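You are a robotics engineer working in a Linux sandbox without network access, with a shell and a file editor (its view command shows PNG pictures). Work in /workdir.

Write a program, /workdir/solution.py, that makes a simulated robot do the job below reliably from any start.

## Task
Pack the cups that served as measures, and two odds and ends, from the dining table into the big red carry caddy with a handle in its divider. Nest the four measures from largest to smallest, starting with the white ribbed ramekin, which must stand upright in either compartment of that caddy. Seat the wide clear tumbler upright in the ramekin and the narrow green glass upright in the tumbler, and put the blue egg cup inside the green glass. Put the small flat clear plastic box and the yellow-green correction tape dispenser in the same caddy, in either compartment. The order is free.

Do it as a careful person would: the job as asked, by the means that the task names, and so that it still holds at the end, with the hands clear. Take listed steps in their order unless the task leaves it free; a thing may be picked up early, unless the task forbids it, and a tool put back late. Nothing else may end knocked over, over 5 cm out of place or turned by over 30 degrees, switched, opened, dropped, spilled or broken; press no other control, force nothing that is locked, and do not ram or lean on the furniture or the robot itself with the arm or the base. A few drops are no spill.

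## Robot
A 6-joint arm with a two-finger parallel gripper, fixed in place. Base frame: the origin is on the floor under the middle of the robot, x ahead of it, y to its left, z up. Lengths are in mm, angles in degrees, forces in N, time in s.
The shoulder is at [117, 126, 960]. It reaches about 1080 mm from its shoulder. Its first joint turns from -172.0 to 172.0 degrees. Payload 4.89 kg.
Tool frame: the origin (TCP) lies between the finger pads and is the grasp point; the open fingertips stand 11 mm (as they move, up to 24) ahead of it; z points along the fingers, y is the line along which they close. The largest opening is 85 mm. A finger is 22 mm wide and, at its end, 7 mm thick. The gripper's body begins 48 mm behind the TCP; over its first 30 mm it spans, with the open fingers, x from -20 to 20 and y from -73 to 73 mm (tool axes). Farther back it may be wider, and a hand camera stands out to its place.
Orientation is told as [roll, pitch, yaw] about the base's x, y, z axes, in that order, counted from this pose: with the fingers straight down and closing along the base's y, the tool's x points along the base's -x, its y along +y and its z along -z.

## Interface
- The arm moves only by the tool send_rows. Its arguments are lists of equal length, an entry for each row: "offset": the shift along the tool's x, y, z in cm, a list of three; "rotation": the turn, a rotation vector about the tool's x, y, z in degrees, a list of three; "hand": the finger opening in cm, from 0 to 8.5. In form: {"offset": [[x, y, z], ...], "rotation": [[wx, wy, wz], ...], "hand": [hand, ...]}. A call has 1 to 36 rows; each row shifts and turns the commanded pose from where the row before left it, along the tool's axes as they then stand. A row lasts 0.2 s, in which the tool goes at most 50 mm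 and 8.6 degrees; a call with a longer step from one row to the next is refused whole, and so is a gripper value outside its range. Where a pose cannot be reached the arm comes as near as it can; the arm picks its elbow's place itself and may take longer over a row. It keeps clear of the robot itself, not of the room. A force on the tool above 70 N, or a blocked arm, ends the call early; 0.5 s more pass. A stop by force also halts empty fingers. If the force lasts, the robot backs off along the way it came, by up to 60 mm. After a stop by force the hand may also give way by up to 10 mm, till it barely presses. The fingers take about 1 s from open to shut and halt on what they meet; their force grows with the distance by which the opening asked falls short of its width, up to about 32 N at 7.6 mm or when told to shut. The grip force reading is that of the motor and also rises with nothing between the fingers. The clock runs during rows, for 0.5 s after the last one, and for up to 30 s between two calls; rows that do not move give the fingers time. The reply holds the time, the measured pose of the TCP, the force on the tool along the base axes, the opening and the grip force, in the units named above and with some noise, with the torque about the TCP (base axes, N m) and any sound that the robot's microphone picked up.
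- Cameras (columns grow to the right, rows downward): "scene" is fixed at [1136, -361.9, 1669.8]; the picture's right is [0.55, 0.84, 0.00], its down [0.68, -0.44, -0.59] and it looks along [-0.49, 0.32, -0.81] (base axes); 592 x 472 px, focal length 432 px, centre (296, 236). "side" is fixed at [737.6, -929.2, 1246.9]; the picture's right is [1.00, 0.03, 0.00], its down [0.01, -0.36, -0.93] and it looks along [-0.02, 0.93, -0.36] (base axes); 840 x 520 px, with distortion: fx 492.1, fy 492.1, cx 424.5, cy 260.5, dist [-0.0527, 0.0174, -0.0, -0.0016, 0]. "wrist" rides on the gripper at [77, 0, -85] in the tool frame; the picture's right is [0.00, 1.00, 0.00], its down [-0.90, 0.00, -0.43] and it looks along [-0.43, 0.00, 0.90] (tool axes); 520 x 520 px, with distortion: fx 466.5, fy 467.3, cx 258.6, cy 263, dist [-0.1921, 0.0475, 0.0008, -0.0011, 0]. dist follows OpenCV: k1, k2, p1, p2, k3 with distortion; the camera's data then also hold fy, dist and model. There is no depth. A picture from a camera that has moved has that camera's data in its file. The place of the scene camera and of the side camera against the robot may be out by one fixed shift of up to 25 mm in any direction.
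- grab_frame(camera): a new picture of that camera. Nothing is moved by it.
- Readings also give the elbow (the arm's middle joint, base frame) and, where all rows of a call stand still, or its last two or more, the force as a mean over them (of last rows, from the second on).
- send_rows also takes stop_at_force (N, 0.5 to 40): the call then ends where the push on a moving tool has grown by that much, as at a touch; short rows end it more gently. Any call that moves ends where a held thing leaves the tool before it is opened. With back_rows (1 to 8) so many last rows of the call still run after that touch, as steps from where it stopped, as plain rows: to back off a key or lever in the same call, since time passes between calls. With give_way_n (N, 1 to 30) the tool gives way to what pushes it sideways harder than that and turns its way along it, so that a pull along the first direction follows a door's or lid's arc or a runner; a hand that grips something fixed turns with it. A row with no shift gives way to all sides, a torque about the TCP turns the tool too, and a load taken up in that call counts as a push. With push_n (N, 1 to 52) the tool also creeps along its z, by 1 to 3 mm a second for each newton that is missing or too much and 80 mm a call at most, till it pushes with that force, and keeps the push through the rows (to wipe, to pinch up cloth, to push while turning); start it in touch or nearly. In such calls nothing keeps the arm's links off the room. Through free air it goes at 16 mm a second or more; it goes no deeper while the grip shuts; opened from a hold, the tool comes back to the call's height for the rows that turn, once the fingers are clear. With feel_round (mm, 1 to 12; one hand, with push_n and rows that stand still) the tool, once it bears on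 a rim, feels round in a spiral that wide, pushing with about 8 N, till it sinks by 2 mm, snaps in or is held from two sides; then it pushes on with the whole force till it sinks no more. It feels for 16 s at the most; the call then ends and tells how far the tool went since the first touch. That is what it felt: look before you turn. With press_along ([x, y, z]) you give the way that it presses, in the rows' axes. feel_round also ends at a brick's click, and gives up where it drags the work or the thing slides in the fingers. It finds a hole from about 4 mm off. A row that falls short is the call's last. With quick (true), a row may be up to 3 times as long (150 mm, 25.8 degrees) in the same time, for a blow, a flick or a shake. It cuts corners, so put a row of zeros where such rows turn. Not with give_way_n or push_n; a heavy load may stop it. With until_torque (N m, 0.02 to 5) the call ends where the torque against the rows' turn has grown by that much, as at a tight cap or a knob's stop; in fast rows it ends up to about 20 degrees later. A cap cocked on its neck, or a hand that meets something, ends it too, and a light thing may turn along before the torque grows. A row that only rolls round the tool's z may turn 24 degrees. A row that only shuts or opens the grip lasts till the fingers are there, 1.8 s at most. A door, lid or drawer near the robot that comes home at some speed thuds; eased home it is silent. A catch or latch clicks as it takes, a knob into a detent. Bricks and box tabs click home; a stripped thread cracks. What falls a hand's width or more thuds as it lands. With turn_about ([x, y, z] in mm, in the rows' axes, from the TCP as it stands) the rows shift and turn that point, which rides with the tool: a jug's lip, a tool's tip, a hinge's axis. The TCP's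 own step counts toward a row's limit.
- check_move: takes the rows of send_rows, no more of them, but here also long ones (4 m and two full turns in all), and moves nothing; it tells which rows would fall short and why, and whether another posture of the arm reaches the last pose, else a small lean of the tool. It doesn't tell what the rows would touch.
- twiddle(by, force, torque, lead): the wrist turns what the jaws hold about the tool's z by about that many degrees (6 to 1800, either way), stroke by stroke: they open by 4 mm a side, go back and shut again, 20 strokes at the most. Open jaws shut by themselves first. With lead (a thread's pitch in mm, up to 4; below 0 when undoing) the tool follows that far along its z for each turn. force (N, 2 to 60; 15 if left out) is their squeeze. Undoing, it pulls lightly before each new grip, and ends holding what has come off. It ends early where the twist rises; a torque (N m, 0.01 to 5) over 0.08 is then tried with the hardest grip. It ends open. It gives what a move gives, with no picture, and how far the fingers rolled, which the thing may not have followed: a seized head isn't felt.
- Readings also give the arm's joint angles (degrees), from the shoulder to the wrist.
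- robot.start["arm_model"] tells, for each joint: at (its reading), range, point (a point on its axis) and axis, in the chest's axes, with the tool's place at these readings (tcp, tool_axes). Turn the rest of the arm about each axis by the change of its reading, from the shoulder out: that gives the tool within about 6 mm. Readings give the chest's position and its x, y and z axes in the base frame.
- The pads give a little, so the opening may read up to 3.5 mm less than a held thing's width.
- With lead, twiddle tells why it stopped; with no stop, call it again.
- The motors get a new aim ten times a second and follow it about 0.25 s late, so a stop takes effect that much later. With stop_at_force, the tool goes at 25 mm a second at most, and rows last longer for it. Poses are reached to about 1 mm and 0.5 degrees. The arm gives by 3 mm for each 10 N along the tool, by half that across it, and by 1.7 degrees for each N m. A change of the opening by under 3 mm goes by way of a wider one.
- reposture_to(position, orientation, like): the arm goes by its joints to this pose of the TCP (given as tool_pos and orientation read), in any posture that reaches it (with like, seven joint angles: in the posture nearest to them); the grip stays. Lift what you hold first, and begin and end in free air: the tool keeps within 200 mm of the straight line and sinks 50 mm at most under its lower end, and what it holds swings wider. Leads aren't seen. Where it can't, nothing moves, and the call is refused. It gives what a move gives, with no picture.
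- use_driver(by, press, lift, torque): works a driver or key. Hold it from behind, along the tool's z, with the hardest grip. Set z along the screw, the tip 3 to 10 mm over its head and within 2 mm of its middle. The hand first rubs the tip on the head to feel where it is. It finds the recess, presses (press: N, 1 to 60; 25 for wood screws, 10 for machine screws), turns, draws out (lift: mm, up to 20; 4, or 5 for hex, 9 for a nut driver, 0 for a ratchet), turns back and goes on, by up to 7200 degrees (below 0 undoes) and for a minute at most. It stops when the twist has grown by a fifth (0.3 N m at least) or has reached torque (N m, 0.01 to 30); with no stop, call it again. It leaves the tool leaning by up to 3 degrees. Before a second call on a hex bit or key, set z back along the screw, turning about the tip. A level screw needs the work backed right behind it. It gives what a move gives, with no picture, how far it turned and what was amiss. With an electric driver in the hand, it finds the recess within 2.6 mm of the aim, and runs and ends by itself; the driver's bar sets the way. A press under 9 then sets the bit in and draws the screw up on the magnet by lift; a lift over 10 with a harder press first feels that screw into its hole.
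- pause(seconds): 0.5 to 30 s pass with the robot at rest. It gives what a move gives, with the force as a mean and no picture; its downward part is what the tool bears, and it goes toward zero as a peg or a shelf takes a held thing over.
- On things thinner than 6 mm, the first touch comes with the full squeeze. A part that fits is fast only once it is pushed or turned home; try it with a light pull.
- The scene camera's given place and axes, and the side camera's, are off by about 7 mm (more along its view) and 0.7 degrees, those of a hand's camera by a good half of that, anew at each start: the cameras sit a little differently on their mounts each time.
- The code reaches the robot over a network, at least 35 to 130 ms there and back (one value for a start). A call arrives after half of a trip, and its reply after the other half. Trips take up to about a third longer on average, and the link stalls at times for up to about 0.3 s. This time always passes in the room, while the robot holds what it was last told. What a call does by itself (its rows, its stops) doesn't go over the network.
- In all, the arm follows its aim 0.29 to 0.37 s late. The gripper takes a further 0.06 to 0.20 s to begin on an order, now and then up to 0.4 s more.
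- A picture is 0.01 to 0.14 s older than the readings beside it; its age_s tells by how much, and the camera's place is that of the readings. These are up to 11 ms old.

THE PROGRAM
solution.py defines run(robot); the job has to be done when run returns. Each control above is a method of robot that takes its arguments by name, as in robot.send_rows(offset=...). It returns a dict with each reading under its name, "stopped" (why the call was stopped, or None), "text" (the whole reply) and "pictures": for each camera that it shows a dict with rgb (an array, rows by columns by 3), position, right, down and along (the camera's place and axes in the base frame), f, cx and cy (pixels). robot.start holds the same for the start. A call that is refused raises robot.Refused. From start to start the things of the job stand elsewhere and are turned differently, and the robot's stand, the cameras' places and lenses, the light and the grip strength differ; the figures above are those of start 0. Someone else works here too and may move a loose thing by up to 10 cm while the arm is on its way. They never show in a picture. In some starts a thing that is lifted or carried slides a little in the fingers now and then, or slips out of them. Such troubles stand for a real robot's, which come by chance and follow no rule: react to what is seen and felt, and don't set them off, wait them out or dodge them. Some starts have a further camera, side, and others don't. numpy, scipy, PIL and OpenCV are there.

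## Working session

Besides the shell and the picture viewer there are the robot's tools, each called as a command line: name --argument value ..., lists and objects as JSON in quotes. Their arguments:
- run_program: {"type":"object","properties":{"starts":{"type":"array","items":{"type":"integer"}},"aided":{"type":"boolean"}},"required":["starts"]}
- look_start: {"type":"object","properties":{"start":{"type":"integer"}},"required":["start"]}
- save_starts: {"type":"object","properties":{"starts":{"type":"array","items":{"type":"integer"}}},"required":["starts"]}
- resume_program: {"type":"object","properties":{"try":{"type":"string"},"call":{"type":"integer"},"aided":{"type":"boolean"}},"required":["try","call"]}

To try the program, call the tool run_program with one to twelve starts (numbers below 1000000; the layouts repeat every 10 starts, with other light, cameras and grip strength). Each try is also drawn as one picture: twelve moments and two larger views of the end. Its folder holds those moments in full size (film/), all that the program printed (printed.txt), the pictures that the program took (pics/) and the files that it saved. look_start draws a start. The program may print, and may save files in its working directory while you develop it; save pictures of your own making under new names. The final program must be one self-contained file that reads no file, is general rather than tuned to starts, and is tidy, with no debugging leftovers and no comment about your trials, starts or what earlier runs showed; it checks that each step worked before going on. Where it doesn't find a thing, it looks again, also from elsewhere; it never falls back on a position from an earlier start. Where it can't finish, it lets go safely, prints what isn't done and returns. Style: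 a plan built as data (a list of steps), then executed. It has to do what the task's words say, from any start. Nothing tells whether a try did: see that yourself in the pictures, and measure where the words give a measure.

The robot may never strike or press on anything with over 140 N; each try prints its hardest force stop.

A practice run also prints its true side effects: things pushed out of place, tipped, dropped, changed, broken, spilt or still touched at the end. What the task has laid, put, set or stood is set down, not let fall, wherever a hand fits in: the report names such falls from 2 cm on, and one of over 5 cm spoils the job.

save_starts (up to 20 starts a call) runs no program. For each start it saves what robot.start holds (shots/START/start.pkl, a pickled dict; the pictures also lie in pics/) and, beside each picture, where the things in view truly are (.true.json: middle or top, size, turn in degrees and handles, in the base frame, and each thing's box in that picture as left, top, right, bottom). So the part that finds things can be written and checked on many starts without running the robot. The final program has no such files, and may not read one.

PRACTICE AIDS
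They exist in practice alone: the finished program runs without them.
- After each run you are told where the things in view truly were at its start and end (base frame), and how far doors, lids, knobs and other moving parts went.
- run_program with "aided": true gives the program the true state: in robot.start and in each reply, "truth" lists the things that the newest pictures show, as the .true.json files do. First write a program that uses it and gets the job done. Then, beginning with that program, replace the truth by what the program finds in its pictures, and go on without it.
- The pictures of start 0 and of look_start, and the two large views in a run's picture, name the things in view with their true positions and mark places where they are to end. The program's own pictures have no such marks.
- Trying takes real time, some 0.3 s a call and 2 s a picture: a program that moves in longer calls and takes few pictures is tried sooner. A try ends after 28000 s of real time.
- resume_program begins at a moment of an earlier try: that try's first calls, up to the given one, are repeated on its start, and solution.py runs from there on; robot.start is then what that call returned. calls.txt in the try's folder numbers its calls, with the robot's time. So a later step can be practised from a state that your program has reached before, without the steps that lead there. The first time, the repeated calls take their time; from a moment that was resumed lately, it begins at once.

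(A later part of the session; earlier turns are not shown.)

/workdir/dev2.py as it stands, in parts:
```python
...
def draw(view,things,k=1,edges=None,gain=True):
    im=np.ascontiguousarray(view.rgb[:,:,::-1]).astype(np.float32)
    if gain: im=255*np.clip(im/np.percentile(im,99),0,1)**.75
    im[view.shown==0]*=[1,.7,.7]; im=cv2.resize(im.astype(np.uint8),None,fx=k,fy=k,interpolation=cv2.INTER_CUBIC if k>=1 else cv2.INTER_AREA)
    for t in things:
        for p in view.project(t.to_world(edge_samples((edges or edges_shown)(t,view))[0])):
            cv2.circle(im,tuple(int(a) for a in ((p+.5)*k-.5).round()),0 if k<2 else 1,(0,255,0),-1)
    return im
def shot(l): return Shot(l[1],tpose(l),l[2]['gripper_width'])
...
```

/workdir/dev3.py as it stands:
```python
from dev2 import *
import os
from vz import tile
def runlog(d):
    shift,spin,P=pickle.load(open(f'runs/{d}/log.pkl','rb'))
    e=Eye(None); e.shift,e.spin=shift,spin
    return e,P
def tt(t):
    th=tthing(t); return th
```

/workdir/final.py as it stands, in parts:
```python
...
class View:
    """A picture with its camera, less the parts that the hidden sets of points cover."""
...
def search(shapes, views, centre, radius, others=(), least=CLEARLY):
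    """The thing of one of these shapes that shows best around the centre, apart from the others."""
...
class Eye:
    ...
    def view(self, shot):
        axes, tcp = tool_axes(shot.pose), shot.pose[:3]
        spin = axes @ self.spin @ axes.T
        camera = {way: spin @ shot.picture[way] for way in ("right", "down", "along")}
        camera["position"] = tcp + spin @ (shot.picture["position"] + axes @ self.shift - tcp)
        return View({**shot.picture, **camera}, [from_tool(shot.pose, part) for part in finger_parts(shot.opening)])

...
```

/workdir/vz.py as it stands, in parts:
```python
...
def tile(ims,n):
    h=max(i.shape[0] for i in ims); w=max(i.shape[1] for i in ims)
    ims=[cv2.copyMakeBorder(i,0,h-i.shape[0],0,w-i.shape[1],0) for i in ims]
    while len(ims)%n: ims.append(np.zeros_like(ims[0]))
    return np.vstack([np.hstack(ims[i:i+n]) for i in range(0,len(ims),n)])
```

```bash
cd /workdir && ls runs | tail -13 | tr '\n' ' '; echo; echo ---47; awk '$1>165 && $1<195' runs/013_start47/log.txt | grep -v "  match" | cut -c1-220; echo ---37; awk '$1>318 && $1<445' runs/013_start37/log.txt | grep -v "  match\|pic " | cut -c1-220; echo ---40; awk '$1>235 && $1<285' runs/013_start40/log.txt | grep -v "pic " | cut -c1-200; echo ---45; awk '$1>370 && $1<500' runs/013_start45/log.txt | grep -v "  match\|pic " | cut -c1-200
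```

```text
012_start39 013_start35 013_start37 013_start40 013_start41 013_start42 013_start43 013_start44 013_start45 013_start46 013_start47 013_start48 013_start49 
---47
       165.1 pic 29 wrist [ 621.7   38.2 1018.7   -0.2    1.6    0.3] 85.2 lag [-0.1 -0.2 -0.7]
         165.1 sight ramekin True 0.58 [662.8  39.8 772.4] err[-0.2 -1.2 -2.6] tilt0
       166.7 pic 30 wrist [ 702.3   38.9 1017.5    0.2   10.4    0.3] 85.2 lag [-0.  -0.5 -0.7]
       168.2 pic 31 wrist [ 644.4   38.  1019.1   -0.4    1.7    0.3] 85.2 lag [ 0.  -0.5 -0.8]
         168.2 sight tumbler True 0.72 [662.1  42.4 781.7] err[-0.9 -0.6 -1.3] tilt0
   168.2 RESULT tumbler None
       171.0 pic 32 wrist [ 822.8 -262.9 1019.2    0.1   10.2  -27.2] 85.2 lag [ 0.2  0.1 -1.4]
       172.5 pic 33 wrist [ 865.5 -268.8 1018.2    0.2    1.7  -27.1] 85.2 lag [ 0.  -0.2 -0.3]
         172.5 sight green glass True 0.77 [ 911.5 -285.9  768.8] err[ 0.5 -0.9 -1.2] tilt0
       176.7 pic 34 wrist [ 913.1 -285.5  933.4    0.1   -9.9   17.8] 85.2 lag [ 0.2 -0.  -0.6]
       176.7 grasp [ 912.9 -284.9  888.8    0.   -10.    17.8] shift [-0.2  0.5  0. ] mid [11.3 -0.  53.9] err[ 0.2 -0.4 -1.2] tilt0
         179.5 feel False left [-0.5 -0.3  1.   0.   0.1 -0. ]
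         181.4 opening 0 66.4 36.6
       185.7 TROUBLE ['carry_out:green glass'] pick:green glass stopped in row 8: the held thing left the tool; the commanded pose is now the measured one [ 870.4 -270.8 1128.3   -0.4  -10.3   17.8] 0.0
       188.4 pic 35 wrist [ 702.1   42.6 1019.1    0.    10.1    0.4] 85.0 lag [-0.2  0.1 -0.6]
       189.9 pic 36 wrist [ 642.1   42.4 1018.8    0.1    1.9   -0.1] 85.0 lag [ 0.1 -0.3 -0.7]
         189.9 sight tumbler True 0.71 [662.1  42.4 781.5] err[-0.9 -0.6 -1.5] tilt0
       192.8 pic 37 wrist [ 827.  -259.7 1019.4   -0.2   10.1  -26.9] 85.0 lag [ 0.2 -0.1 -0.7]
       194.3 pic 38 wrist [ 867.2 -269.7 1018.4    0.3    2.   -27.2] 85.0 lag [-0.1 -0.6 -0.6]
         194.3 sight green glass False 0.10 [ 911.2 -285.4  768.8] err[ 87.2 -43.4  31.8] tilt88
       194.3 search green glass 2 None
---37
         319.0 sight clear box True 0.79 [660.3 162.2 774.4] err[0.3 0.2 0.4] tilt0
   319.0 RESULT clear box None
         323.9 sight correction tape True 0.73 [ 810.5 -330.2  769.2] err[ 0.5 -0.2 -0.2] tilt0
       330.6 grasp [ 809.  -330.9  804.5    0.   -10.    26.4] shift [0.5 0.2 0. ] mid [-0.   0.  12.9] err[ 1.   0.1 -0.2] tilt0
         336.4 feel False left [-0.1 -0.1  0.2  0.   0.  -0.2]
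         338.2 opening 0 30.1 20.5
         342.4 load correction tape mid [ 3.9 -0.  30.4] tilt 1.3 err[1.  0.9 1.2] tilt5
     342.4 landing 0.67 [781.2  40.8 826.1   0.   -8.7  90.5]
       345.3 TROUBLE ['carry_out:correction tape'] put:correction tape stopped in row 11: the held thing left the tool; the commanded pose is now the measured on [ 792.1 -123.  1070.6    0.1   -9.    62.6] 0.0
         352.5 sight carry caddy True 0.72 [740.7  99.2 769. ] err[ -0.3   0.2 -48. ] tilt0
         358.0 sight correction tape False -0.04 [ 811.  -329.9  769.2] err[  58.  -155.9    6.8] tilt90
       358.0 search correction tape 2 None
     366.7 search correction tape 3 (array([ 753.7, -173. ,  769. ]), 176, 28, [0.74, 3.0, 2.34], 'err[ 0.7  1.  -2. ] tilt90')
         373.5 sight correction tape True 0.75 [ 754.4 -173.8  769. ] err[ 1.4  0.2 -2. ] tilt90
       383.0 grasp [ 752.6 -173.8  797.1    0.   -10.   175.3] shift [-2.2  0.   0. ] mid [ 2.  0. 14.] err[-0.8  0.2 -2. ] tilt90
         386.7 feel False left [-0.9 -1.4 -1.3 -0.1  0.1 -0.1]
         388.6 opening 0 44.8 20.5
         392.9 load correction tape mid [ 3.   0.  16.4] tilt 4.8 err[-1.6 -0.1 -2.2] tilt90
     392.9 landing 0.38 [821.2  40.4 803.6  -0.   -5.1  90.5]
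         406.8 feel False left [ 0.9  0.9  1.6 -0.4 -0.1  0. ]
         406.8 load correction tape mid [ 2.7  0.  16.7] tilt 0.8 err[ 0.2  1.1 -1.6] tilt90
         415.8 feel True left [-1.  -0.3 14.2 -0.2  0.   0. ]
         417.5 opening 57 57.2 0.0
         431.0 sight carry caddy True 0.73 [740.4  98.7 768.8] err[ -0.6  -0.3 -48.2] tilt0
         435.6 sight correction tape True 0.68 [820.6  36.6 773.6] err[ 0.6 -0.4 -1.4] tilt90
   435.6 RESULT correction tape None
         438.4 sight green glass True 0.69 [663.3  38.  796.2] err[0.3 0.  1.2] tilt0
         443.3 sight egg cup True 0.58 [664.4  35.2 800.3] err[ 1.4  0.2 -3.7] tilt0
   443.3 RESULT egg cup None
---40
         241.1 feel False left [-1.3  1.5 -1.6 -0.2  0.3 -0.1]
         241.1    match 0.24/0.4/c15.6 [664.  -12.  954.5] tilt 0.4
         241.1 load egg cup mid [ 0.   0.  39.9] tilt 0.4 err[ 0.   0.8 -1.5] tilt1
         251.2 feel True left [ 2.  -0.7 11.3  0.2  0.1 -0. ]
         252.9 opening 3 2.4 0.0
         262.5    match 0.71/2.0/c2.2 [666.  -14.1 796.2] tilt 0.0
         262.5 sight green glass True 0.71 [666.  -14.1 796.2] err[-0.  -0.1  1.2] tilt0
         265.5    match 0.59/2.0/c0.5 [670.5 -15.8 793.8] tilt 0.0
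         265.5 sight egg cup True 0.59 [670.5 -15.8 793.8] err[  1.5  -0.8 -10.2] tilt0
     265.5 TROUBLE ['carry_out:egg cup'] move_thing:egg cup the hand has no room or no reach to take it [ 641.7  -13.4 1019.8    0.2    1.8   -0.4] 84.5
         268.6    match 0.74/2.0/c2.2 [665.8 -14.3 795.9] tilt 0.0
         268.6 sight green glass True 0.74 [665.8 -14.3 795.9] err[-0.2 -0.3  0.9] tilt0
         272.0    match 0.61/2.0/c0.5 [670.3 -15.8 793.8] tilt 0.0
         272.0 sight egg cup True 0.61 [670.3 -15.8 793.8] err[  1.3  -0.8 -10.2] tilt0
     272.0 TROUBLE ['carry_out:egg cup'] move_thing:egg cup the hand has no room or no reach to take it [ 645.6  -15.3 1019.7    0.1    1.7   -0.3] 84.5
         275.4    match 0.73/2.0/c2.2 [665.8 -14.1 796.2] tilt 0.0
         275.4 sight green glass True 0.73 [665.8 -14.1 796.2] err[-0.2 -0.1  1.2] tilt0
         278.5    match 0.61/2.0/c0.8 [670.1 -15.8 797.9] tilt 0.0
         278.5 sight egg cup True 0.61 [670.1 -15.8 797.9] err[ 1.1 -0.8 -6.1] tilt0
   278.5 RESULT egg cup None
         283.1    match 0.75/2.0/c2.0 [ 635.8 -437.2  768.5] tilt 0.0
         283.1 sight clear box True 0.75 [ 635.8 -437.2  768.5] err[ 0.8 -0.2 -1.5] tilt0
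---45
         373.6 feel False left [ 0.2 -0.1 -0.1 -0.2  0.   0. ]
         375.3 opening 0 30.2 27.4
         379.5 load correction tape mid [-0.3  0.  12.2] tilt 1.7 err[ 1.7 -0.4 -0. ] tilt0
     379.5 landing -0.06 [891.5 -64.7 805.2   0.  -38.  100. ]
     379.5 landing 1.0 [ 810.5 -257.9  800.9    0.   -38.    90. ]
         393.6 feel False left [-0.2  0.5 -0.2 -0.2 -0.2  0.2]
         393.6 load correction tape mid [ 4.9  0.  15.9] tilt 6.7 err[ 0.3 -0.4 -2.9] tilt0
         396.9 feel True left [-0.3  0.2 15.2  0.2  0.3 -0.1]
         398.6 opening 40 40.1 0.0
         412.9 sight carry caddy True 0.70 [790.1   1.1 769.2] err[ -0.9   0.1 -47.8] tilt0
         417.7 sight correction tape True 0.71 [ 809.9 -249.3  769. ] err[-0.1 -0.3 -0.5] tilt0
       424.4 grasp [ 810.2 -249.2  804.4    0.    -5.   270.2] shift [ 0.2 -1.   0. ] mid [ 0.   0.  12.9] err[ 0.2 -1.3 -0.5] tilt0
         428.2 feel False left [ 0.8  0.9 -0.2 -0.6  0.1 -0.1]
         430.1 opening 0 29.8 28.1
         434.5 load correction tape mid [0.3 0.1 8.4] tilt 5.0 err[-0.2  1.   3.6] tilt0
     434.5 landing -0.24 [710.   61.7 804.2   0.    0.2 -89.9]
     434.5 landing 1.0 [ 810.7 -250.5  799.9    0.     0.2  315. ]
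         446.2 feel False left [ 1.1 -0.3  1.4 -0.  -0.1  0.2]
         446.2 load correction tape mid [-0.2  0.1  9.4] tilt 3.8 err[-0.   0.1  1.9] tilt5
         449.4 feel True left [ 0.4  0.5 16.1 -0.  -0.1 -0.3]
         451.1 opening 40 39.8 0.1
         465.8 sight carry caddy True 0.68 [789.9   1.4 768.8] err[ -1.1   0.4 -48.2] tilt0
         470.9 sight correction tape True 0.72 [ 809.9 -250.   769. ] err[-0.1 -1.  -0.5] tilt0
       480.2 grasp [ 811.2 -249.9  804.2    0.   -10.   134. ] shift [-0.2  1.8  0. ] mid [ 0.   0.  12.9] err[-0.3  0.7 -0.5] tilt0
         484.0 feel False left [ 0.9  0.9 -0.8  0.3  0.2 -0. ]
         485.9 opening 0 30.1 27.6
         490.3 load correction tape mid [ 3.9 -0.1 26.5] tilt 0.4 err[-0.4 -0.   1.8] tilt5
     490.3 landing 0.67 [829.8 -57.2 822.   -0.   -9.7  90. ]
         498.1 feel False left [-0.  -2.  -1.1 -0.2  0.3 -0.2]
         498.1 load correction tape mid [ 3.8 -0.  26.4] tilt 0.4 err[-0.1  0.4  2.3] tilt4
```

```bash
cd /workdir && cat runs/013_start47/printed.txt | head -5; sed -n '96,112p' runs/013_start47/calls.txt; ls runs/013_start47/film runs/013_start37/film | tr '\n' ' '; grep -h "left the tool" runs/*/log.txt runs/00*/printed.txt | cut -c1-260
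```

```text
Not done: the green glass into the tumbler (the green glass is nowhere to be seen)
Not done: the egg cup into the green glass (the green glass is not in its place)
  39.8 survey table 768.8 [-1.5 -0.   1.8] [ 1.8 -4.   0.6] missing []
 185.7 TROUBLE ['carry_out:green glass'] pick:green glass stopped in row 8: the held thing left the tool; the commanded pose is now the measured one [
 194.3 sight green glass False 0.10 [ 911.2 -285.4  768.8] err[ 87.2 -43.4  31.8] tilt88
96 181.4 s send_rows
97 183.4 s send_rows
98 185.7 s send_rows
99 188.4 s send_rows
100 188.6 s grab_frame
101 189.9 s send_rows
102 190.0 s grab_frame
103 192.8 s send_rows
104 193.0 s grab_frame
105 194.3 s send_rows
106 194.5 s grab_frame
107 197.4 s send_rows
108 197.6 s grab_frame
109 200.3 s send_rows
110 200.4 s grab_frame
111 203.2 s send_rows
112 203.3 s grab_frame
runs/013_start37/film: 00_0s.png 01_16s.png 02_39s.png 03_69s.png 04_97s.png 05_123s.png 06_155s.png 07_199s.png 08_252s.png 09_299s.png 10_381s.png 11_469s.png  runs/013_start47/film: 00_0s.png 01_16s.png 02_40s.png 03_78s.png 04_103s.png 05_133s.png 06_167s.png 07_204s.png 08_258s.png 09_327s.png 10_411s.png 11_494s.png        148.1 TROUBLE ['carry_out:green glass'] pick:green glass stopped in row 6: the held thing left the tool; the commanded pose is now the measured one [ 431.9 -793.1  928.3    0.    -5.   -28.6] 0.0
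       345.3 TROUBLE ['carry_out:correction tape'] put:correction tape stopped in row 11: the held thing left the tool; the commanded pose is now the measured on [ 792.1 -123.  1070.6    0.1   -9.    62.6] 0.0
       185.7 TROUBLE ['carry_out:green glass'] pick:green glass stopped in row 8: the held thing left the tool; the commanded pose is now the measured one [ 870.4 -270.8 1128.3   -0.4  -10.3   17.8] 0.0
!! TROUBLE stopped in row 11: the held thing left the tool; the commanded pose is now the measured one t 214.7 [ 8.3140e+02 -2.5360e+02  1.0503e+03 -4.0000e-01 -1.0100e+01  1.0200e+02] 0.0
!! TROUBLE stopped in row 12: the held thing left the tool; the commanded pose is now the measured one t 232.7 [ 842.  -363.6 1053.9    0.    -5.   -14.6] 0.0
!! TROUBLE stopped in row 8: the held thing left the tool; the commanded pose is now the measured one t 67.6 [ 4.6890e+02 -6.8130e+02  1.0375e+03 -2.0000e-01 -1.5200e+01 -3.8800e+01] 2.4
!! TROUBLE stopped in row 7: the held thing left the tool; the commanded pose is now the measured one t 32.0 [ 634.2 -170.8  987.3    4.9   -5.2   18.3] 0.2
```

```bash
cd /workdir && python3 - <<'E'
import re,glob,collections,numpy as np
R=collections.defaultdict(list)
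for f in sorted(glob.glob('runs/01[123]_*/log.txt')):
    cur=None
    for l in open(f):
        m=re.search(r' grasp .* mid \[(.*?)\]',l)
        if m: cur=np.array(m[1].split(),float); seq=[]; force=None
        m=re.search(r'opening 0 \S+ (\S+)',l)
        if m: force=m[1]
        m=re.search(r'load (.*) mid \[(.*?)\] tilt',l)
        if m and cur is not None:
            d=np.array(m[2].split(),float)-cur
            if d[2]>6 and 'egg' not in m[1]: R[m[1]].append(f"{f[5:8]}/{f.split('start')[1][:2]} dz{d[2]:.0f} F{force}")
for k,v in R.items(): print(k,v)
E
python3 - <<'E'
from dev3 import *
e,P=runlog('013_start47')
ims=[]
for i in (37,38,39,40,41):
    l=P[i]; v=e.view(shot(l)) if l[1]['rgb'].shape[0]==520 else View(l[1]); v.rgb=v.rgb-2; ims.append(draw(v,[],gain=False))
print([t for t in P[40][3] if t['name']=='water glass'])
e,P=runlog('013_start37')
l=[l for l in P if 'tape' in l[0] and 'check_load' in l[0]][0]; v=e.view(shot(l)); v.rgb=v.rgb-2; ims.append(draw(v,[],gain=False))
cv2.imwrite('v/a.png',tile(ims,3))
E
```

```text
correction tape ['012/33 dz9 F30.3', '012/33 dz14 F30.3', '012/35 dz7 F30.8', '013/37 dz18 F20.5', '013/40 dz9 F43.4', '013/40 dz7 F43.4', '013/45 dz14 F27.6', '013/45 dz13 F27.6', '013/48 dz12 F36.9', '013/48 dz8 F36.9']
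clear box ['012/38 dz15 F39.0', '012/38 dz11 F39.0', '012/39 dz10 F38.0', '013/37 dz6 F20.5', '013/44 dz7 F31.2', '013/49 dz7 F27.8']
ramekin ['013/42 dz23 F32.7', '013/42 dz24 F32.7']
[{'name': 'water glass', 'centre': [824.0, -242.0, 802.0], 'size': [68.0, 66.0, 130.0], 'yaw': -117.0, 'tilt': 88, 'foot_top_z': [753.0, 850.0]}]
```

View /workdir/v/a.png

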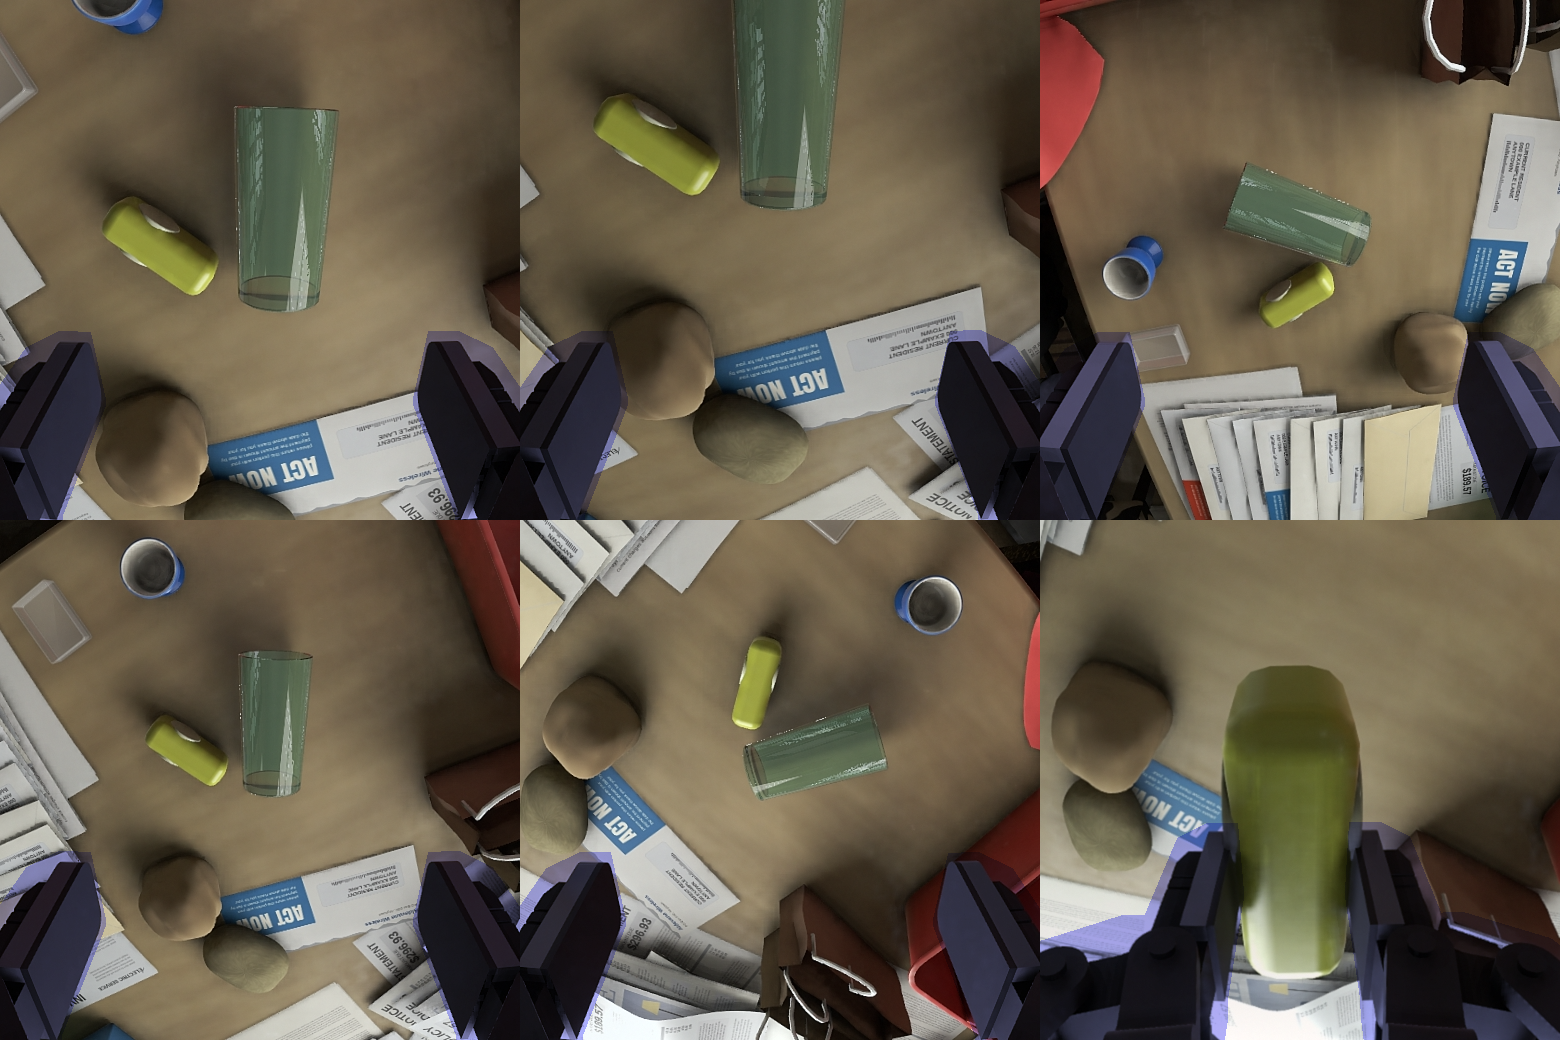

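```bash
cd /workdir && wc -l src/*.py && cat mk.sh && cat src/a_head.py src/b_arm.py
```

```text
  259 src/a_head.py
  140 src/b_arm.py
   74 src/c_room.py
   88 src/d_grasp.py
  267 src/e_view.py
  331 src/f_job.py
   72 src/z_dev.py
 1231 total
#!/bin/bash
cd /workdir; cat src/[a-f]_*.py > final.py
if [ "$1" = dev ]; then cat final.py src/z_dev.py > solution.py; else cp final.py solution.py; fi
python3 -c "import solution" && wc -l solution.py
"""Nest four measuring cups in the red carry caddy and pack two odds and ends beside them.

Lengths are in mm and angles in degrees. A pose of the tool is [x, y, z, roll, pitch, yaw].
"""
from collections import namedtuple
from contextlib import suppress
from dataclasses import dataclass, field, replace
from itertools import product

import cv2
import numpy as np
from scipy.optimize import least_squares
from scipy.spatial.transform import Rotation

# ---------------------------------------------------------------- the plan

CADDY, RAMEKIN, TUMBLER, GLASS = "carry caddy", "ramekin", "tumbler", "green glass"
EGG_CUP, BOX, TAPE = "egg cup", "clear box", "correction tape"

Step = namedtuple("Step", "name grip into")
PLAN = [
    Step(RAMEKIN, "rim", CADDY),
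    Step(TUMBLER, "outside", RAMEKIN),
    Step(GLASS, "outside", TUMBLER),
    Step(EGG_CUP, "inside", GLASS),
    Step(BOX, "across", CADDY),
    Step(TAPE, "across", CADDY),
]


class Trouble(Exception):
    """A step did not go as it should."""


class Lost(Trouble):
    """A thing was looked for everywhere, in vain."""


# ---------------------------------------------------------------- geometry

AXES = np.eye(3)
UP = AXES[2]
FINGERS_DOWN = np.diag([-1.0, 1.0, -1.0])


def turn(axis, angle):
    return Rotation.from_euler(axis, angle, degrees=True).as_matrix()


def tool_axes(pose):
    return turn("xyz", np.asarray(pose, float)[..., 3:]) @ FINGERS_DOWN


def from_tool(pose, points):
    return pose[:3] + points @ tool_axes(pose).T


def wrapped(angle, about=0.0):
    return (angle - about + 180) % 360 - 180 + about


def raised(pose, by):
    return pose + np.array([0, 0, by, 0, 0, 0])


def unit(vectors):
    return vectors / np.maximum(np.linalg.norm(vectors, axis=-1, keepdims=True), 1e-9)


def apart(a, b):
    """Level distance of two points."""
    return np.linalg.norm(np.asarray(a)[..., :2] - np.asarray(b)[..., :2], axis=-1)


def along(corners, spacing):
    """Evenly spread points on a line of corners."""
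    corners = np.asarray(corners, float)
    run = np.r_[0, np.cumsum(np.linalg.norm(np.diff(corners, axis=0), axis=1))]
    stations = np.linspace(0, run[-1], int(run[-1] / spacing) + 2)
    return np.column_stack([np.interp(stations, run, values) for values in corners.T])


def loop(length, width, corner, z):
    """A closed level line: a rectangle with round corners."""
    quarters = []
    for quarter, signs in enumerate(((1, 1), (-1, 1), (-1, -1), (1, -1))):
        angles = np.radians(90 * quarter + np.arange(0, 91, 10))
        middle = np.array([length / 2 - corner, width / 2 - corner]) * signs
        quarters.append(np.c_[middle + corner * np.c_[np.cos(angles), np.sin(angles)], 0 * angles + z])
    return np.vstack(quarters + [quarters[0][:1]])


def ring(radius, z):
    return loop(2 * radius, 2 * radius, radius, z)


def outside(*excess):
    """Signed distance from a box, given how far points lie beyond each pair of its faces."""
    excess = np.stack(np.broadcast_arrays(*excess))
    return np.linalg.norm(np.maximum(excess, 0), axis=0) + np.minimum(excess.max(axis=0), 0)


# ---------------------------------------------------------------- the things

# A test on red, green and blue, and the least share of a thing's pixels that passes it.
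Colour = namedtuple("Colour", "test share")
RED = Colour(lambda r, g, b: (r > 1.4 * g) & (r > 1.4 * b), 0.4)
WHITE = Colour(lambda r, g, b: (r < 1.2 * g) & (abs(b - g) < 0.17 * g), 0.3)
GREEN = Colour(lambda r, g, b: (g > 0.92 * r) & (b < 0.95 * g), 0.2)
BLUE = Colour(lambda r, g, b: (b > 1.35 * r) & (b > 1.15 * g), 0.03)
LIME = Colour(lambda r, g, b: (g > 0.88 * r) & (b < 0.6 * g), 0.3)
CLEAR = Colour(lambda r, g, b: r >= 0, 0.5)

# Each shape has its origin in the middle of its foot. It tells its outline from above, its sharp
# edges that show from any side, points on its hull, and how far a point is from it.


@dataclass(frozen=True)
class Cup:
    height: float
    rim: float  # outer radius at the top
    foot: float  # outer radius at the bottom
    wall: float
    floor: float  # height of the inner floor
    colour: Colour = CLEAR

    def outline(self):
        return ring(self.rim - 0.5, self.height)

    def edges(self):
        return [self.outline(), ring(self.rim - self.wall + 0.5, self.height)]

    def hull(self):
        return np.vstack([ring(self.rim, self.height), ring(self.foot, 0)])

    def distance(self, x, y, z):
        return outside(np.hypot(x, y) - self.rim, z - self.height)


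@dataclass(frozen=True)
class Block:
    length: float
    width: float
    height: float
    bevel: float
    colour: Colour = CLEAR

    def outline(self):
        return loop(self.length, self.width, self.bevel, self.height - self.bevel)

    def edges(self):
        return [self.outline()] if self.bevel < 2 else []

    def hull(self):
        inset = 2 * self.bevel
        sides = [loop(self.length, self.width, self.bevel, z) for z in (self.bevel, self.height - self.bevel)]
        faces = [loop(self.length - inset, self.width - inset, 0, z) for z in (0, self.height)]
        return np.unique(np.vstack([line[::3] for line in sides + faces]), axis=0)

    def distance(self, x, y, z):
        return outside(abs(x) - self.length / 2, abs(y) - self.width / 2, z - self.height)


@dataclass(frozen=True)
class Caddy:
    length: float = 360
    width: float = 260
    height: float = 118  # of the rim
    corner: float = 30
    taper: float = 15  # by so much the walls draw in toward the floor
    wall: float = 6
    floor: float = 4
    divider: Block = Block(196, 11, 210, 0)  # its level top; from there it slopes down to the rim
    lane: float = 61  # from the divider's middle to the middle of a compartment
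    colour: Colour = RED

    def outline(self, inset=0.5, drop=0):
        return loop(self.length - 2 * inset, self.width - 2 * inset, self.corner, self.height - drop)

    def edges(self):
        return [self.outline(), self.outline(self.wall), self.divider.outline()]

    def hull(self):
        return np.vstack([self.outline(), self.outline(self.taper, self.height)])

    def contains(self, x, y, z):
        return bool(abs(x) < self.length / 2 - self.taper and abs(y) < self.width / 2 - self.taper and z < self.height)

    def distance(self, x, y, z):
        """The floor is left out."""
        x, y = abs(x), abs(y)
        inset = np.interp(z, [0, self.height], [self.taper, 0]) + self.wall / 2
        beyond_end, beyond_side = x + inset - self.length / 2, y + inset - self.width / 2
        from_wall = outside(beyond_end + self.corner, beyond_side + self.corner) - self.corner
        wall = outside(abs(from_wall) - self.wall / 2, z - self.height)
        slope = unit(np.array([self.divider.height - self.height, (self.length - self.divider.length) / 2]))
        over_slope = (x - self.divider.length / 2) * slope[0] + (z - self.divider.height) * slope[1]
        over_top = np.maximum.reduce([z - self.divider.height, over_slope, beyond_end])
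        return np.minimum(wall, outside(y - self.divider.width / 2, over_top))


# The ways in which each thing can stand, the usual one first.
SHAPES = {
    CADDY: [Caddy()],
    RAMEKIN: [Cup(46, 45, 41, 5, 8, WHITE)],
    TUMBLER: [Cup(92, 40, 34, 2.5, 12)],
    GLASS: [Cup(130, 34, 29, 2, 8, GREEN)],
    EGG_CUP: [Cup(62, 25, 21, 3.5, 30, BLUE)],
    BOX: [Block(70, 45, 22, 1)],
    TAPE: [Block(85, 28, 45, 7, LIME), Block(85, 45, 28, 7, LIME)],
}


@dataclass(eq=False)
class Thing:
    """A shape at a place: the middle of its foot, and its axes as columns."""

    shape: object
    foot: np.ndarray
    axes: np.ndarray = field(default_factory=AXES.copy)

    @property
    def top(self):
        return self.to_world([0, 0, self.shape.height])

    @property
    def middle(self):
        return (self.foot + self.top) / 2

    @property
    def yaw(self):
        return np.degrees(np.arctan2(self.axes[1, 0], self.axes[0, 0]))

    @property
    def tilt(self):
        return np.degrees(np.arccos(min(self.axes[2, 2], 1)))

    def to_world(self, points):
        return self.foot + np.asarray(points, float) @ self.axes.T

    def to_own(self, points):
        return (np.asarray(points, float) - self.foot) @ self.axes

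    def hull(self):
        return self.to_world(self.shape.hull())

    def distance(self, points):
        return self.shape.distance(*np.moveaxis(self.to_own(points), -1, 0))

    def carried_by(self, pose):
        """This thing, given in the tool frame, in the base frame."""
        return Thing(self.shape, from_tool(pose, self.foot), tool_axes(pose) @ self.axes)

    def seen_from(self, pose):
        """This thing, given in the base frame, in the tool frame."""
        axes = tool_axes(pose)
        return Thing(self.shape, (self.foot - pose[:3]) @ axes, axes.T @ self.axes)


# ---------------------------------------------------------------- the arm

FULL_OPENING = 85
ROW_SHIFT, ROW_TURN, ROWS_PER_CALL = 45, 8, 36
LEAST_SPARE, GOOD_SPARE = 4, 30  # of the reach


class Arm:
    """Kinematics of the arm, and its moves in the base frame."""

    def __init__(self, robot):
        self.robot = robot
        self.reading = robot.start
        self.opening = min(robot.start["gripper_width"], FULL_OPENING)
        model = robot.start["arm_model"]
        points, axes = np.array(model["point"]), np.array(model["axis"])
        side = axes[1]
        wrist = points[5] + axes[5] * ((points[6] - points[5]) @ axes[5])

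        def span(a, b):
            return np.linalg.norm(np.cross(a - b, side))

        self.base = points[0] + robot.start["chest position"]
        self.upper_arm, self.forearm = span(points[3], points[1]), span(points[4], points[3])
        self.side_offset = (wrist - points[0]) @ side
        self.wrist_link = span(wrist, points[4])
        self.hand_length = np.linalg.norm(model["tcp"] - wrist)
        self.roll_range = model["range"][6][1] - 10

    @property
    def pose(self):
        return self.unwound(np.r_[self.reading["tool_pos"], self.reading["orientation"]])

    @property
    def width(self):
        return self.reading["gripper_width"]

    def picture(self, camera):
        return self.robot.grab_frame(camera=camera)["pictures"][camera]

    def bearing(self, point):
        """The way that the arm points when its wrist is over this point."""
        x, y = (np.asarray(point)[..., :2] - self.base[:2]).T
        return np.degrees(np.arctan2(y, x) - np.arcsin(np.minimum(self.side_offset / np.hypot(x, y), 1)))

    def unwound(self, pose):
        """The same pose, with its yaw counted within the last joint's range."""
        wrist = pose[:3] - tool_axes(pose)[:, 2] * self.hand_length
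        return np.r_[pose[:5], wrapped(pose[5], self.bearing(wrist))]

    def posture(self, poses):
        """For each pose: the reach that is left over, and points along the wrist's links."""
        poses = np.atleast_2d(poses)
        axes = tool_axes(poses)
        wrist = poses[:, :3] - axes[:, :, 2] * self.hand_length
        bearing = np.radians(self.bearing(wrist))
        side = np.c_[-np.sin(bearing), np.cos(bearing), 0 * bearing]
        link = unit(np.cross(axes[:, :, 2], side))
        knee = wrist - link * self.wrist_link
        forearm_end = knee - side * self.side_offset
        stretch = np.linalg.norm(forearm_end - self.base, axis=1)
        spare = np.minimum(self.upper_arm + self.forearm - stretch, stretch - 250)
        roll = np.degrees(np.arctan2((axes[:, :, 1] * link).sum(1), -(axes[:, :, 0] * link).sum(1)))
        spare = np.where(np.abs(roll) < self.roll_range, spare, -1000)
        joints = [wrist, (wrist + knee) / 2, knee, (knee + forearm_end) / 2, forearm_end]
        return spare, np.stack(joints, axis=1)

    def within_reach(self, pose, spare=10):
        """The pose, drawn in toward the robot as far as the arm's length asks."""
        inward = np.r_[unit(self.base[:2] - pose[:2]), 0, 0, 0, 0]
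        poses = pose + np.arange(0, 400, 2)[:, None] * inward
        return poses[np.argmax(self.posture(poses)[0] >= spare)]

    def follow(self, poses, **options):
        """Sends one row for each pose. Returns why the arm stopped early, or None."""
        offsets, rotations, last = [], [], self.pose
        for pose in poses:
            axes = tool_axes(last)
            shift = pose[:3] - last[:3]
            spin = Rotation.from_matrix(axes.T @ tool_axes(pose)).as_rotvec(degrees=True)
            parts = int(max(np.linalg.norm(shift) / 49, np.linalg.norm(spin) / 8.4)) + 1
            for _ in range(parts):
                offsets.append((shift @ axes / parts / 10).tolist())
                rotations.append((spin / parts).tolist())
                axes = axes @ Rotation.from_rotvec(spin / parts, degrees=True).as_matrix()
            last = pose
        for first in range(0, len(offsets), ROWS_PER_CALL):
            rows = slice(first, first + ROWS_PER_CALL)
            hand = [self.opening / 10] * len(offsets[rows])
            self.reading = self.robot.send_rows(
                offset=offsets[rows], rotation=rotations[rows], hand=hand, **options)
            if self.reading["stopped"]:
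                return self.reading["stopped"]
        return None

    @staticmethod
    def line(start, goal, step):
        way = goal - start
        rows = int(max(np.linalg.norm(way[:3]) / step, np.linalg.norm(way[3:]) / ROW_TURN)) + 1
        return [start + way * (i + 1) / rows for i in range(rows)]

    def move(self, goal, step=20):
        """A straight move through free air."""
        goal = self.unwound(goal)
        stopped = self.follow(self.line(self.pose, goal, step) + [goal])
        if stopped:
            raise Trouble(stopped)

    def travel(self, goal, height, step=ROW_SHIFT):
        """Up to the height, across, and down to the goal, drawn in wherever the reach ends."""
        start, goal = self.pose, self.unwound(goal)
        corners = [start, raised(start, max(height - start[2], 0)), raised(goal, max(height - goal[2], 0)), goal]
        poses = []
        for a, b in zip(corners, corners[1:]):
            if np.abs(a - b).max() > 1:
                poses += self.line(a, b, step) + [b]
        stopped = self.follow([self.within_reach(pose, LEAST_SPARE) for pose in poses or [goal]])
        if stopped:
            raise Trouble(stopped)

    def settle(self, goal, within=0.7):
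        """Takes out what the joints' play has left between the tool and the goal."""
        for _ in range(3):
            error = self.pose - self.unwound(goal)
            if np.abs(error[:2]).max() < within and abs(error[2]) < 2 * within and np.abs(error[3:]).max() < 1:
                return
            self.move(goal)

    def feel_to(self, goal, force, step=5):
        """A slow straight move that ends where something is touched. Returns whether it was."""
        stopped = self.follow(self.line(self.pose, self.unwound(goal), step), stop_at_force=force)
        if stopped and "as much as was asked" not in stopped:
            raise Trouble(stopped)
        return bool(stopped)

    def set_opening(self, opening):
        self.opening = float(np.clip(opening, 0, FULL_OPENING))
        self.follow([self.pose] * 3)
```

```bash
cd /workdir && cat src/c_room.py src/d_grasp.py
```

```text
# ---------------------------------------------------------------- the hand

WRIST_RADIUS = 82  # around the joints of the wrist and the end of the forearm
LEAST_GAP, GOOD_GAP = 2, 12
HOVER = 45  # over a grasp, for a last look
PAD = Block(22, 37.5, 6.5, 5)  # a finger's pad, lying on its face


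def finger_tip(opening):
    """How far the fingertips stand ahead of the TCP."""
    return np.sqrt(57**2 - (opening / 2 - 6) ** 2) - 33


def finger_outline(opening):
    """The outer side of a finger, from its tip back, as rows of half width (x), y and z."""
    y, tip = opening / 2, finger_tip(opening)
    return np.array([
        [11, y + 6.5, tip], [11, y + 12.5, tip - 7], [11, y + 13, tip - 35], [14, y + 16, tip - 38],
        [14, y + 30, tip - 46], [19, 62 + 0.12 * opening, -62 - 0.35 * opening], [19, 38, -100]])


def finger_parts(opening):
    """The corners of the convex parts of the fingers that the hand's camera sees."""
    outer = finger_outline(opening)
    inner = np.c_[outer[:, 0], 0 * outer[:, 1] + opening / 2, outer[:, 2]]
    parts = np.vstack([outer[:3], inner[:3]]), np.vstack([outer[2:6], inner[2:5]])
    return [np.vstack([part * [x, y, 1] for x in (-1, 1)]) for part in parts for y in (-1, 1)]


def hand_points(opening):
    """Points on the fingers, the gripper's body, the box on its back and the camera."""
    outline = finger_outline(opening)
    finger = np.vstack([outline, along(outline, 12)])
    parts = [finger * [x, y, 1] for x in (-1, 0, 1) for y in (-1, 1)]
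    parts += [ring(38, z)[::3] for z in range(-95, -200, -20)]
    for y in (-18, 0, 18):
        for corners in ([[-37, y, -81], [-54, y, -81], [-54, y, -126]],
                        [[38, y, -122], [66, y, -108], [66, y, -95], [88, y, -82], [97, y, -105]]):
            parts += [corners, along(corners, 12)]
    return np.vstack(parts)


@dataclass
class Room:
    """The things that the arm has to keep clear of, and the poses that it has tried before."""

    arm: Arm
    obstacles: list
    tried: list

    def gaps(self, poses, points, rise):
        """For each pose: the least gap to the obstacles while the tool comes down to it by the rise."""
        spots = poses[:, None, :3] + np.einsum("nij,pj->npi", tool_axes(poses), points)
        joints = self.arm.posture(poses)[1]
        gap = np.full(len(poses), np.inf)
        for thing in self.obstacles:
            gap = np.minimum(gap, thing.distance(joints).min(axis=1) - WRIST_RADIUS)
            for lift in np.arange(0, rise + 1, 25) if isinstance(thing.shape, Caddy) else [0]:
                gap = np.minimum(gap, thing.distance(spots + lift * UP).min(axis=1))
        return gap

    def merits(self, poses, points, rise=0):
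        """How good each pose is, from its gap and its spare reach: 1 is ample, below 0 is unfit."""
        spare = np.minimum(self.arm.posture(poses)[0], self.arm.posture(raised(poses, rise + HOVER))[0])
        merit = np.minimum((spare - LEAST_SPARE) / GOOD_SPARE, 1)
        reached = merit > 0
        if reached.any():
            gap = self.gaps(poses[reached], points, rise)
            merit[reached] = np.minimum(merit[reached], (gap - LEAST_GAP) / GOOD_GAP)
        for pose in self.tried:
            merit[(apart(poses, pose) < 25) & (abs(wrapped(poses[:, 5] - pose[5])) < 25)] *= 0.6
        return merit


# ---------------------------------------------------------------- grasps

# Where the tool goes, its openings to come in with, to hold with and to let go with, the width
# that it reads while it holds, and the thing in the tool frame.
Grasp = namedtuple("Grasp", "pose approach hold release width held")

# Where a thing may be set down: the feet and tool yaws to choose from, the room around them, how
# far above the foot lies the rim that it has to pass, and the point that the wrist keeps toward.
Berth = namedtuple("Berth", "feet yaws room depth toward")

PAD_DEPTH = {"rim": 26, "outside": 27, "inside": 15, "across": 33}  # fingertips under the top
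INSIDE_SPREAD = 19  # spread much harder, the fingertips fold in


def grasp_families(thing, grip, bearing):
    """Ways to take a thing. The poses of one family all hold it alike."""
    shape, top = thing.shape, thing.foot + thing.shape.height * UP
    yaws = bearing + np.arange(-150, 151, 15)

    def family(angles, anchors, approach, hold, release, width):
        poses = np.c_[np.broadcast_to(anchors, (len(angles), 3)), angles]
        axes = tool_axes(poses)
        poses[:, :3] -= axes[:, :, 2] * (finger_tip(width) - PAD_DEPTH[grip])
        hand = np.vstack([hand_points(approach), hand_points(width)])
        lowest = (axes[:, 2] @ hand.T).min(axis=1) + poses[:, 2]
        poses[:, 2] += np.maximum(thing.foot[2] + 5 - lowest, 0)
        held = Thing(shape, thing.foot, turn("z", poses[0, 5])).seen_from(poses[0])
        if grip == "across":  # the closing pads turn a block flat against them
            middle, axes = held.middle * [1, 0, 1], tool_axes([0, 0, 0, 0, poses[0, 4], 0]).T
            held = Thing(shape, middle - axes[:, 2] * shape.height / 2, axes)
        return Grasp(poses, approach, hold, release, width, held)

    if grip == "rim":
        lean = np.degrees(np.arctan2(shape.rim - shape.foot, shape.height))
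        across = turn("z", yaws)[:, :, 1] * (shape.rim - shape.wall / 2)
        return [family([(side * lean, pitch, yaw) for yaw in yaws], top - side * across, 30, 0, 20, shape.wall + 1)
                for side in (1, -1) for pitch in (0, -5, -10)]
    if grip == "outside":
        width = 2 * shape.rim - 1
        return [family([(0, pitch, yaw) for yaw in yaws], top, FULL_OPENING, 0, min(width + 12, FULL_OPENING), width)
                for pitch in range(0, -41, -5)]
    if grip == "inside":
        return [family([(0, 0, yaw) for yaw in yaws], top, 3, INSIDE_SPREAD, 3, INSIDE_SPREAD)]
    families = []
    for flip, pitch, roll in product((0, 180), range(-40, 41, 5), range(-36, 37, 6)):
        room = 20 + shape.height * np.sin(np.radians(abs(roll)))
        angles = [(roll, pitch, thing.yaw + flip)]
        anchor = top - (UP + tool_axes([0, 0, 0, *angles[0]])[:, 2]) * shape.height / 2
        families.append(family(angles, anchor, min(shape.width + room, FULL_OPENING), 0, shape.width + 12, shape.width))
    return families


def upright_poses(held, feet, yaws):
    """Tool poses that stand the held thing upright at each of the feet, with each of the yaws."""
    x, y, z = FINGERS_DOWN @ held.axes[:, 2]
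    roll, pitch = np.degrees([np.arctan2(y, z), -np.arcsin(x)])
    poses = np.array([[*foot, roll, pitch, yaw] for foot in feet for yaw in yaws])
    poses[:, :3] -= tool_axes(poses) @ held.foot
    return poses


def best_landing(grasp, berth):
    """The merit and the tool's pose of the best way to set the held thing down in the berth."""
    poses = upright_poses(grasp.held, berth.feet, berth.yaws)
    merit = berth.room.merits(poses, np.vstack([hand_points(grasp.release), grasp.held.hull()[::2]]), berth.depth)
    best = np.argmax(merit - apart(berth.room.arm.posture(poses)[1], berth.toward).mean(axis=1) / 4000)
    return merit[best], poses[best]


def best_grasp(thing, grip, room, berth):
    """The most upright grasp with room around it, if possible one that fits into the berth as well."""
    bearing, options = room.arm.bearing(thing.foot), []
    for family in grasp_families(thing, grip, bearing):
        merit = room.merits(family.pose, hand_points(family.approach))
        best = np.argmax(merit - abs(wrapped(family.pose[:, 5] - bearing - 45)) / 1000)
        roll, pitch = abs(family.pose[best, 3:5])
        if merit[best] >= 0:
            options.append((merit[best] - roll / 50 - pitch / 100, family._replace(pose=family.pose[best])))
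    if not options:
        raise Trouble("the hand has no room or no reach to take it")

    def worth(option):
        landing = best_landing(option[1], berth)[0]
        return option[0] + (landing if landing >= 0 else -10)

    return max(sorted(options, key=lambda option: -option[0])[:10], key=worth)[1]
```

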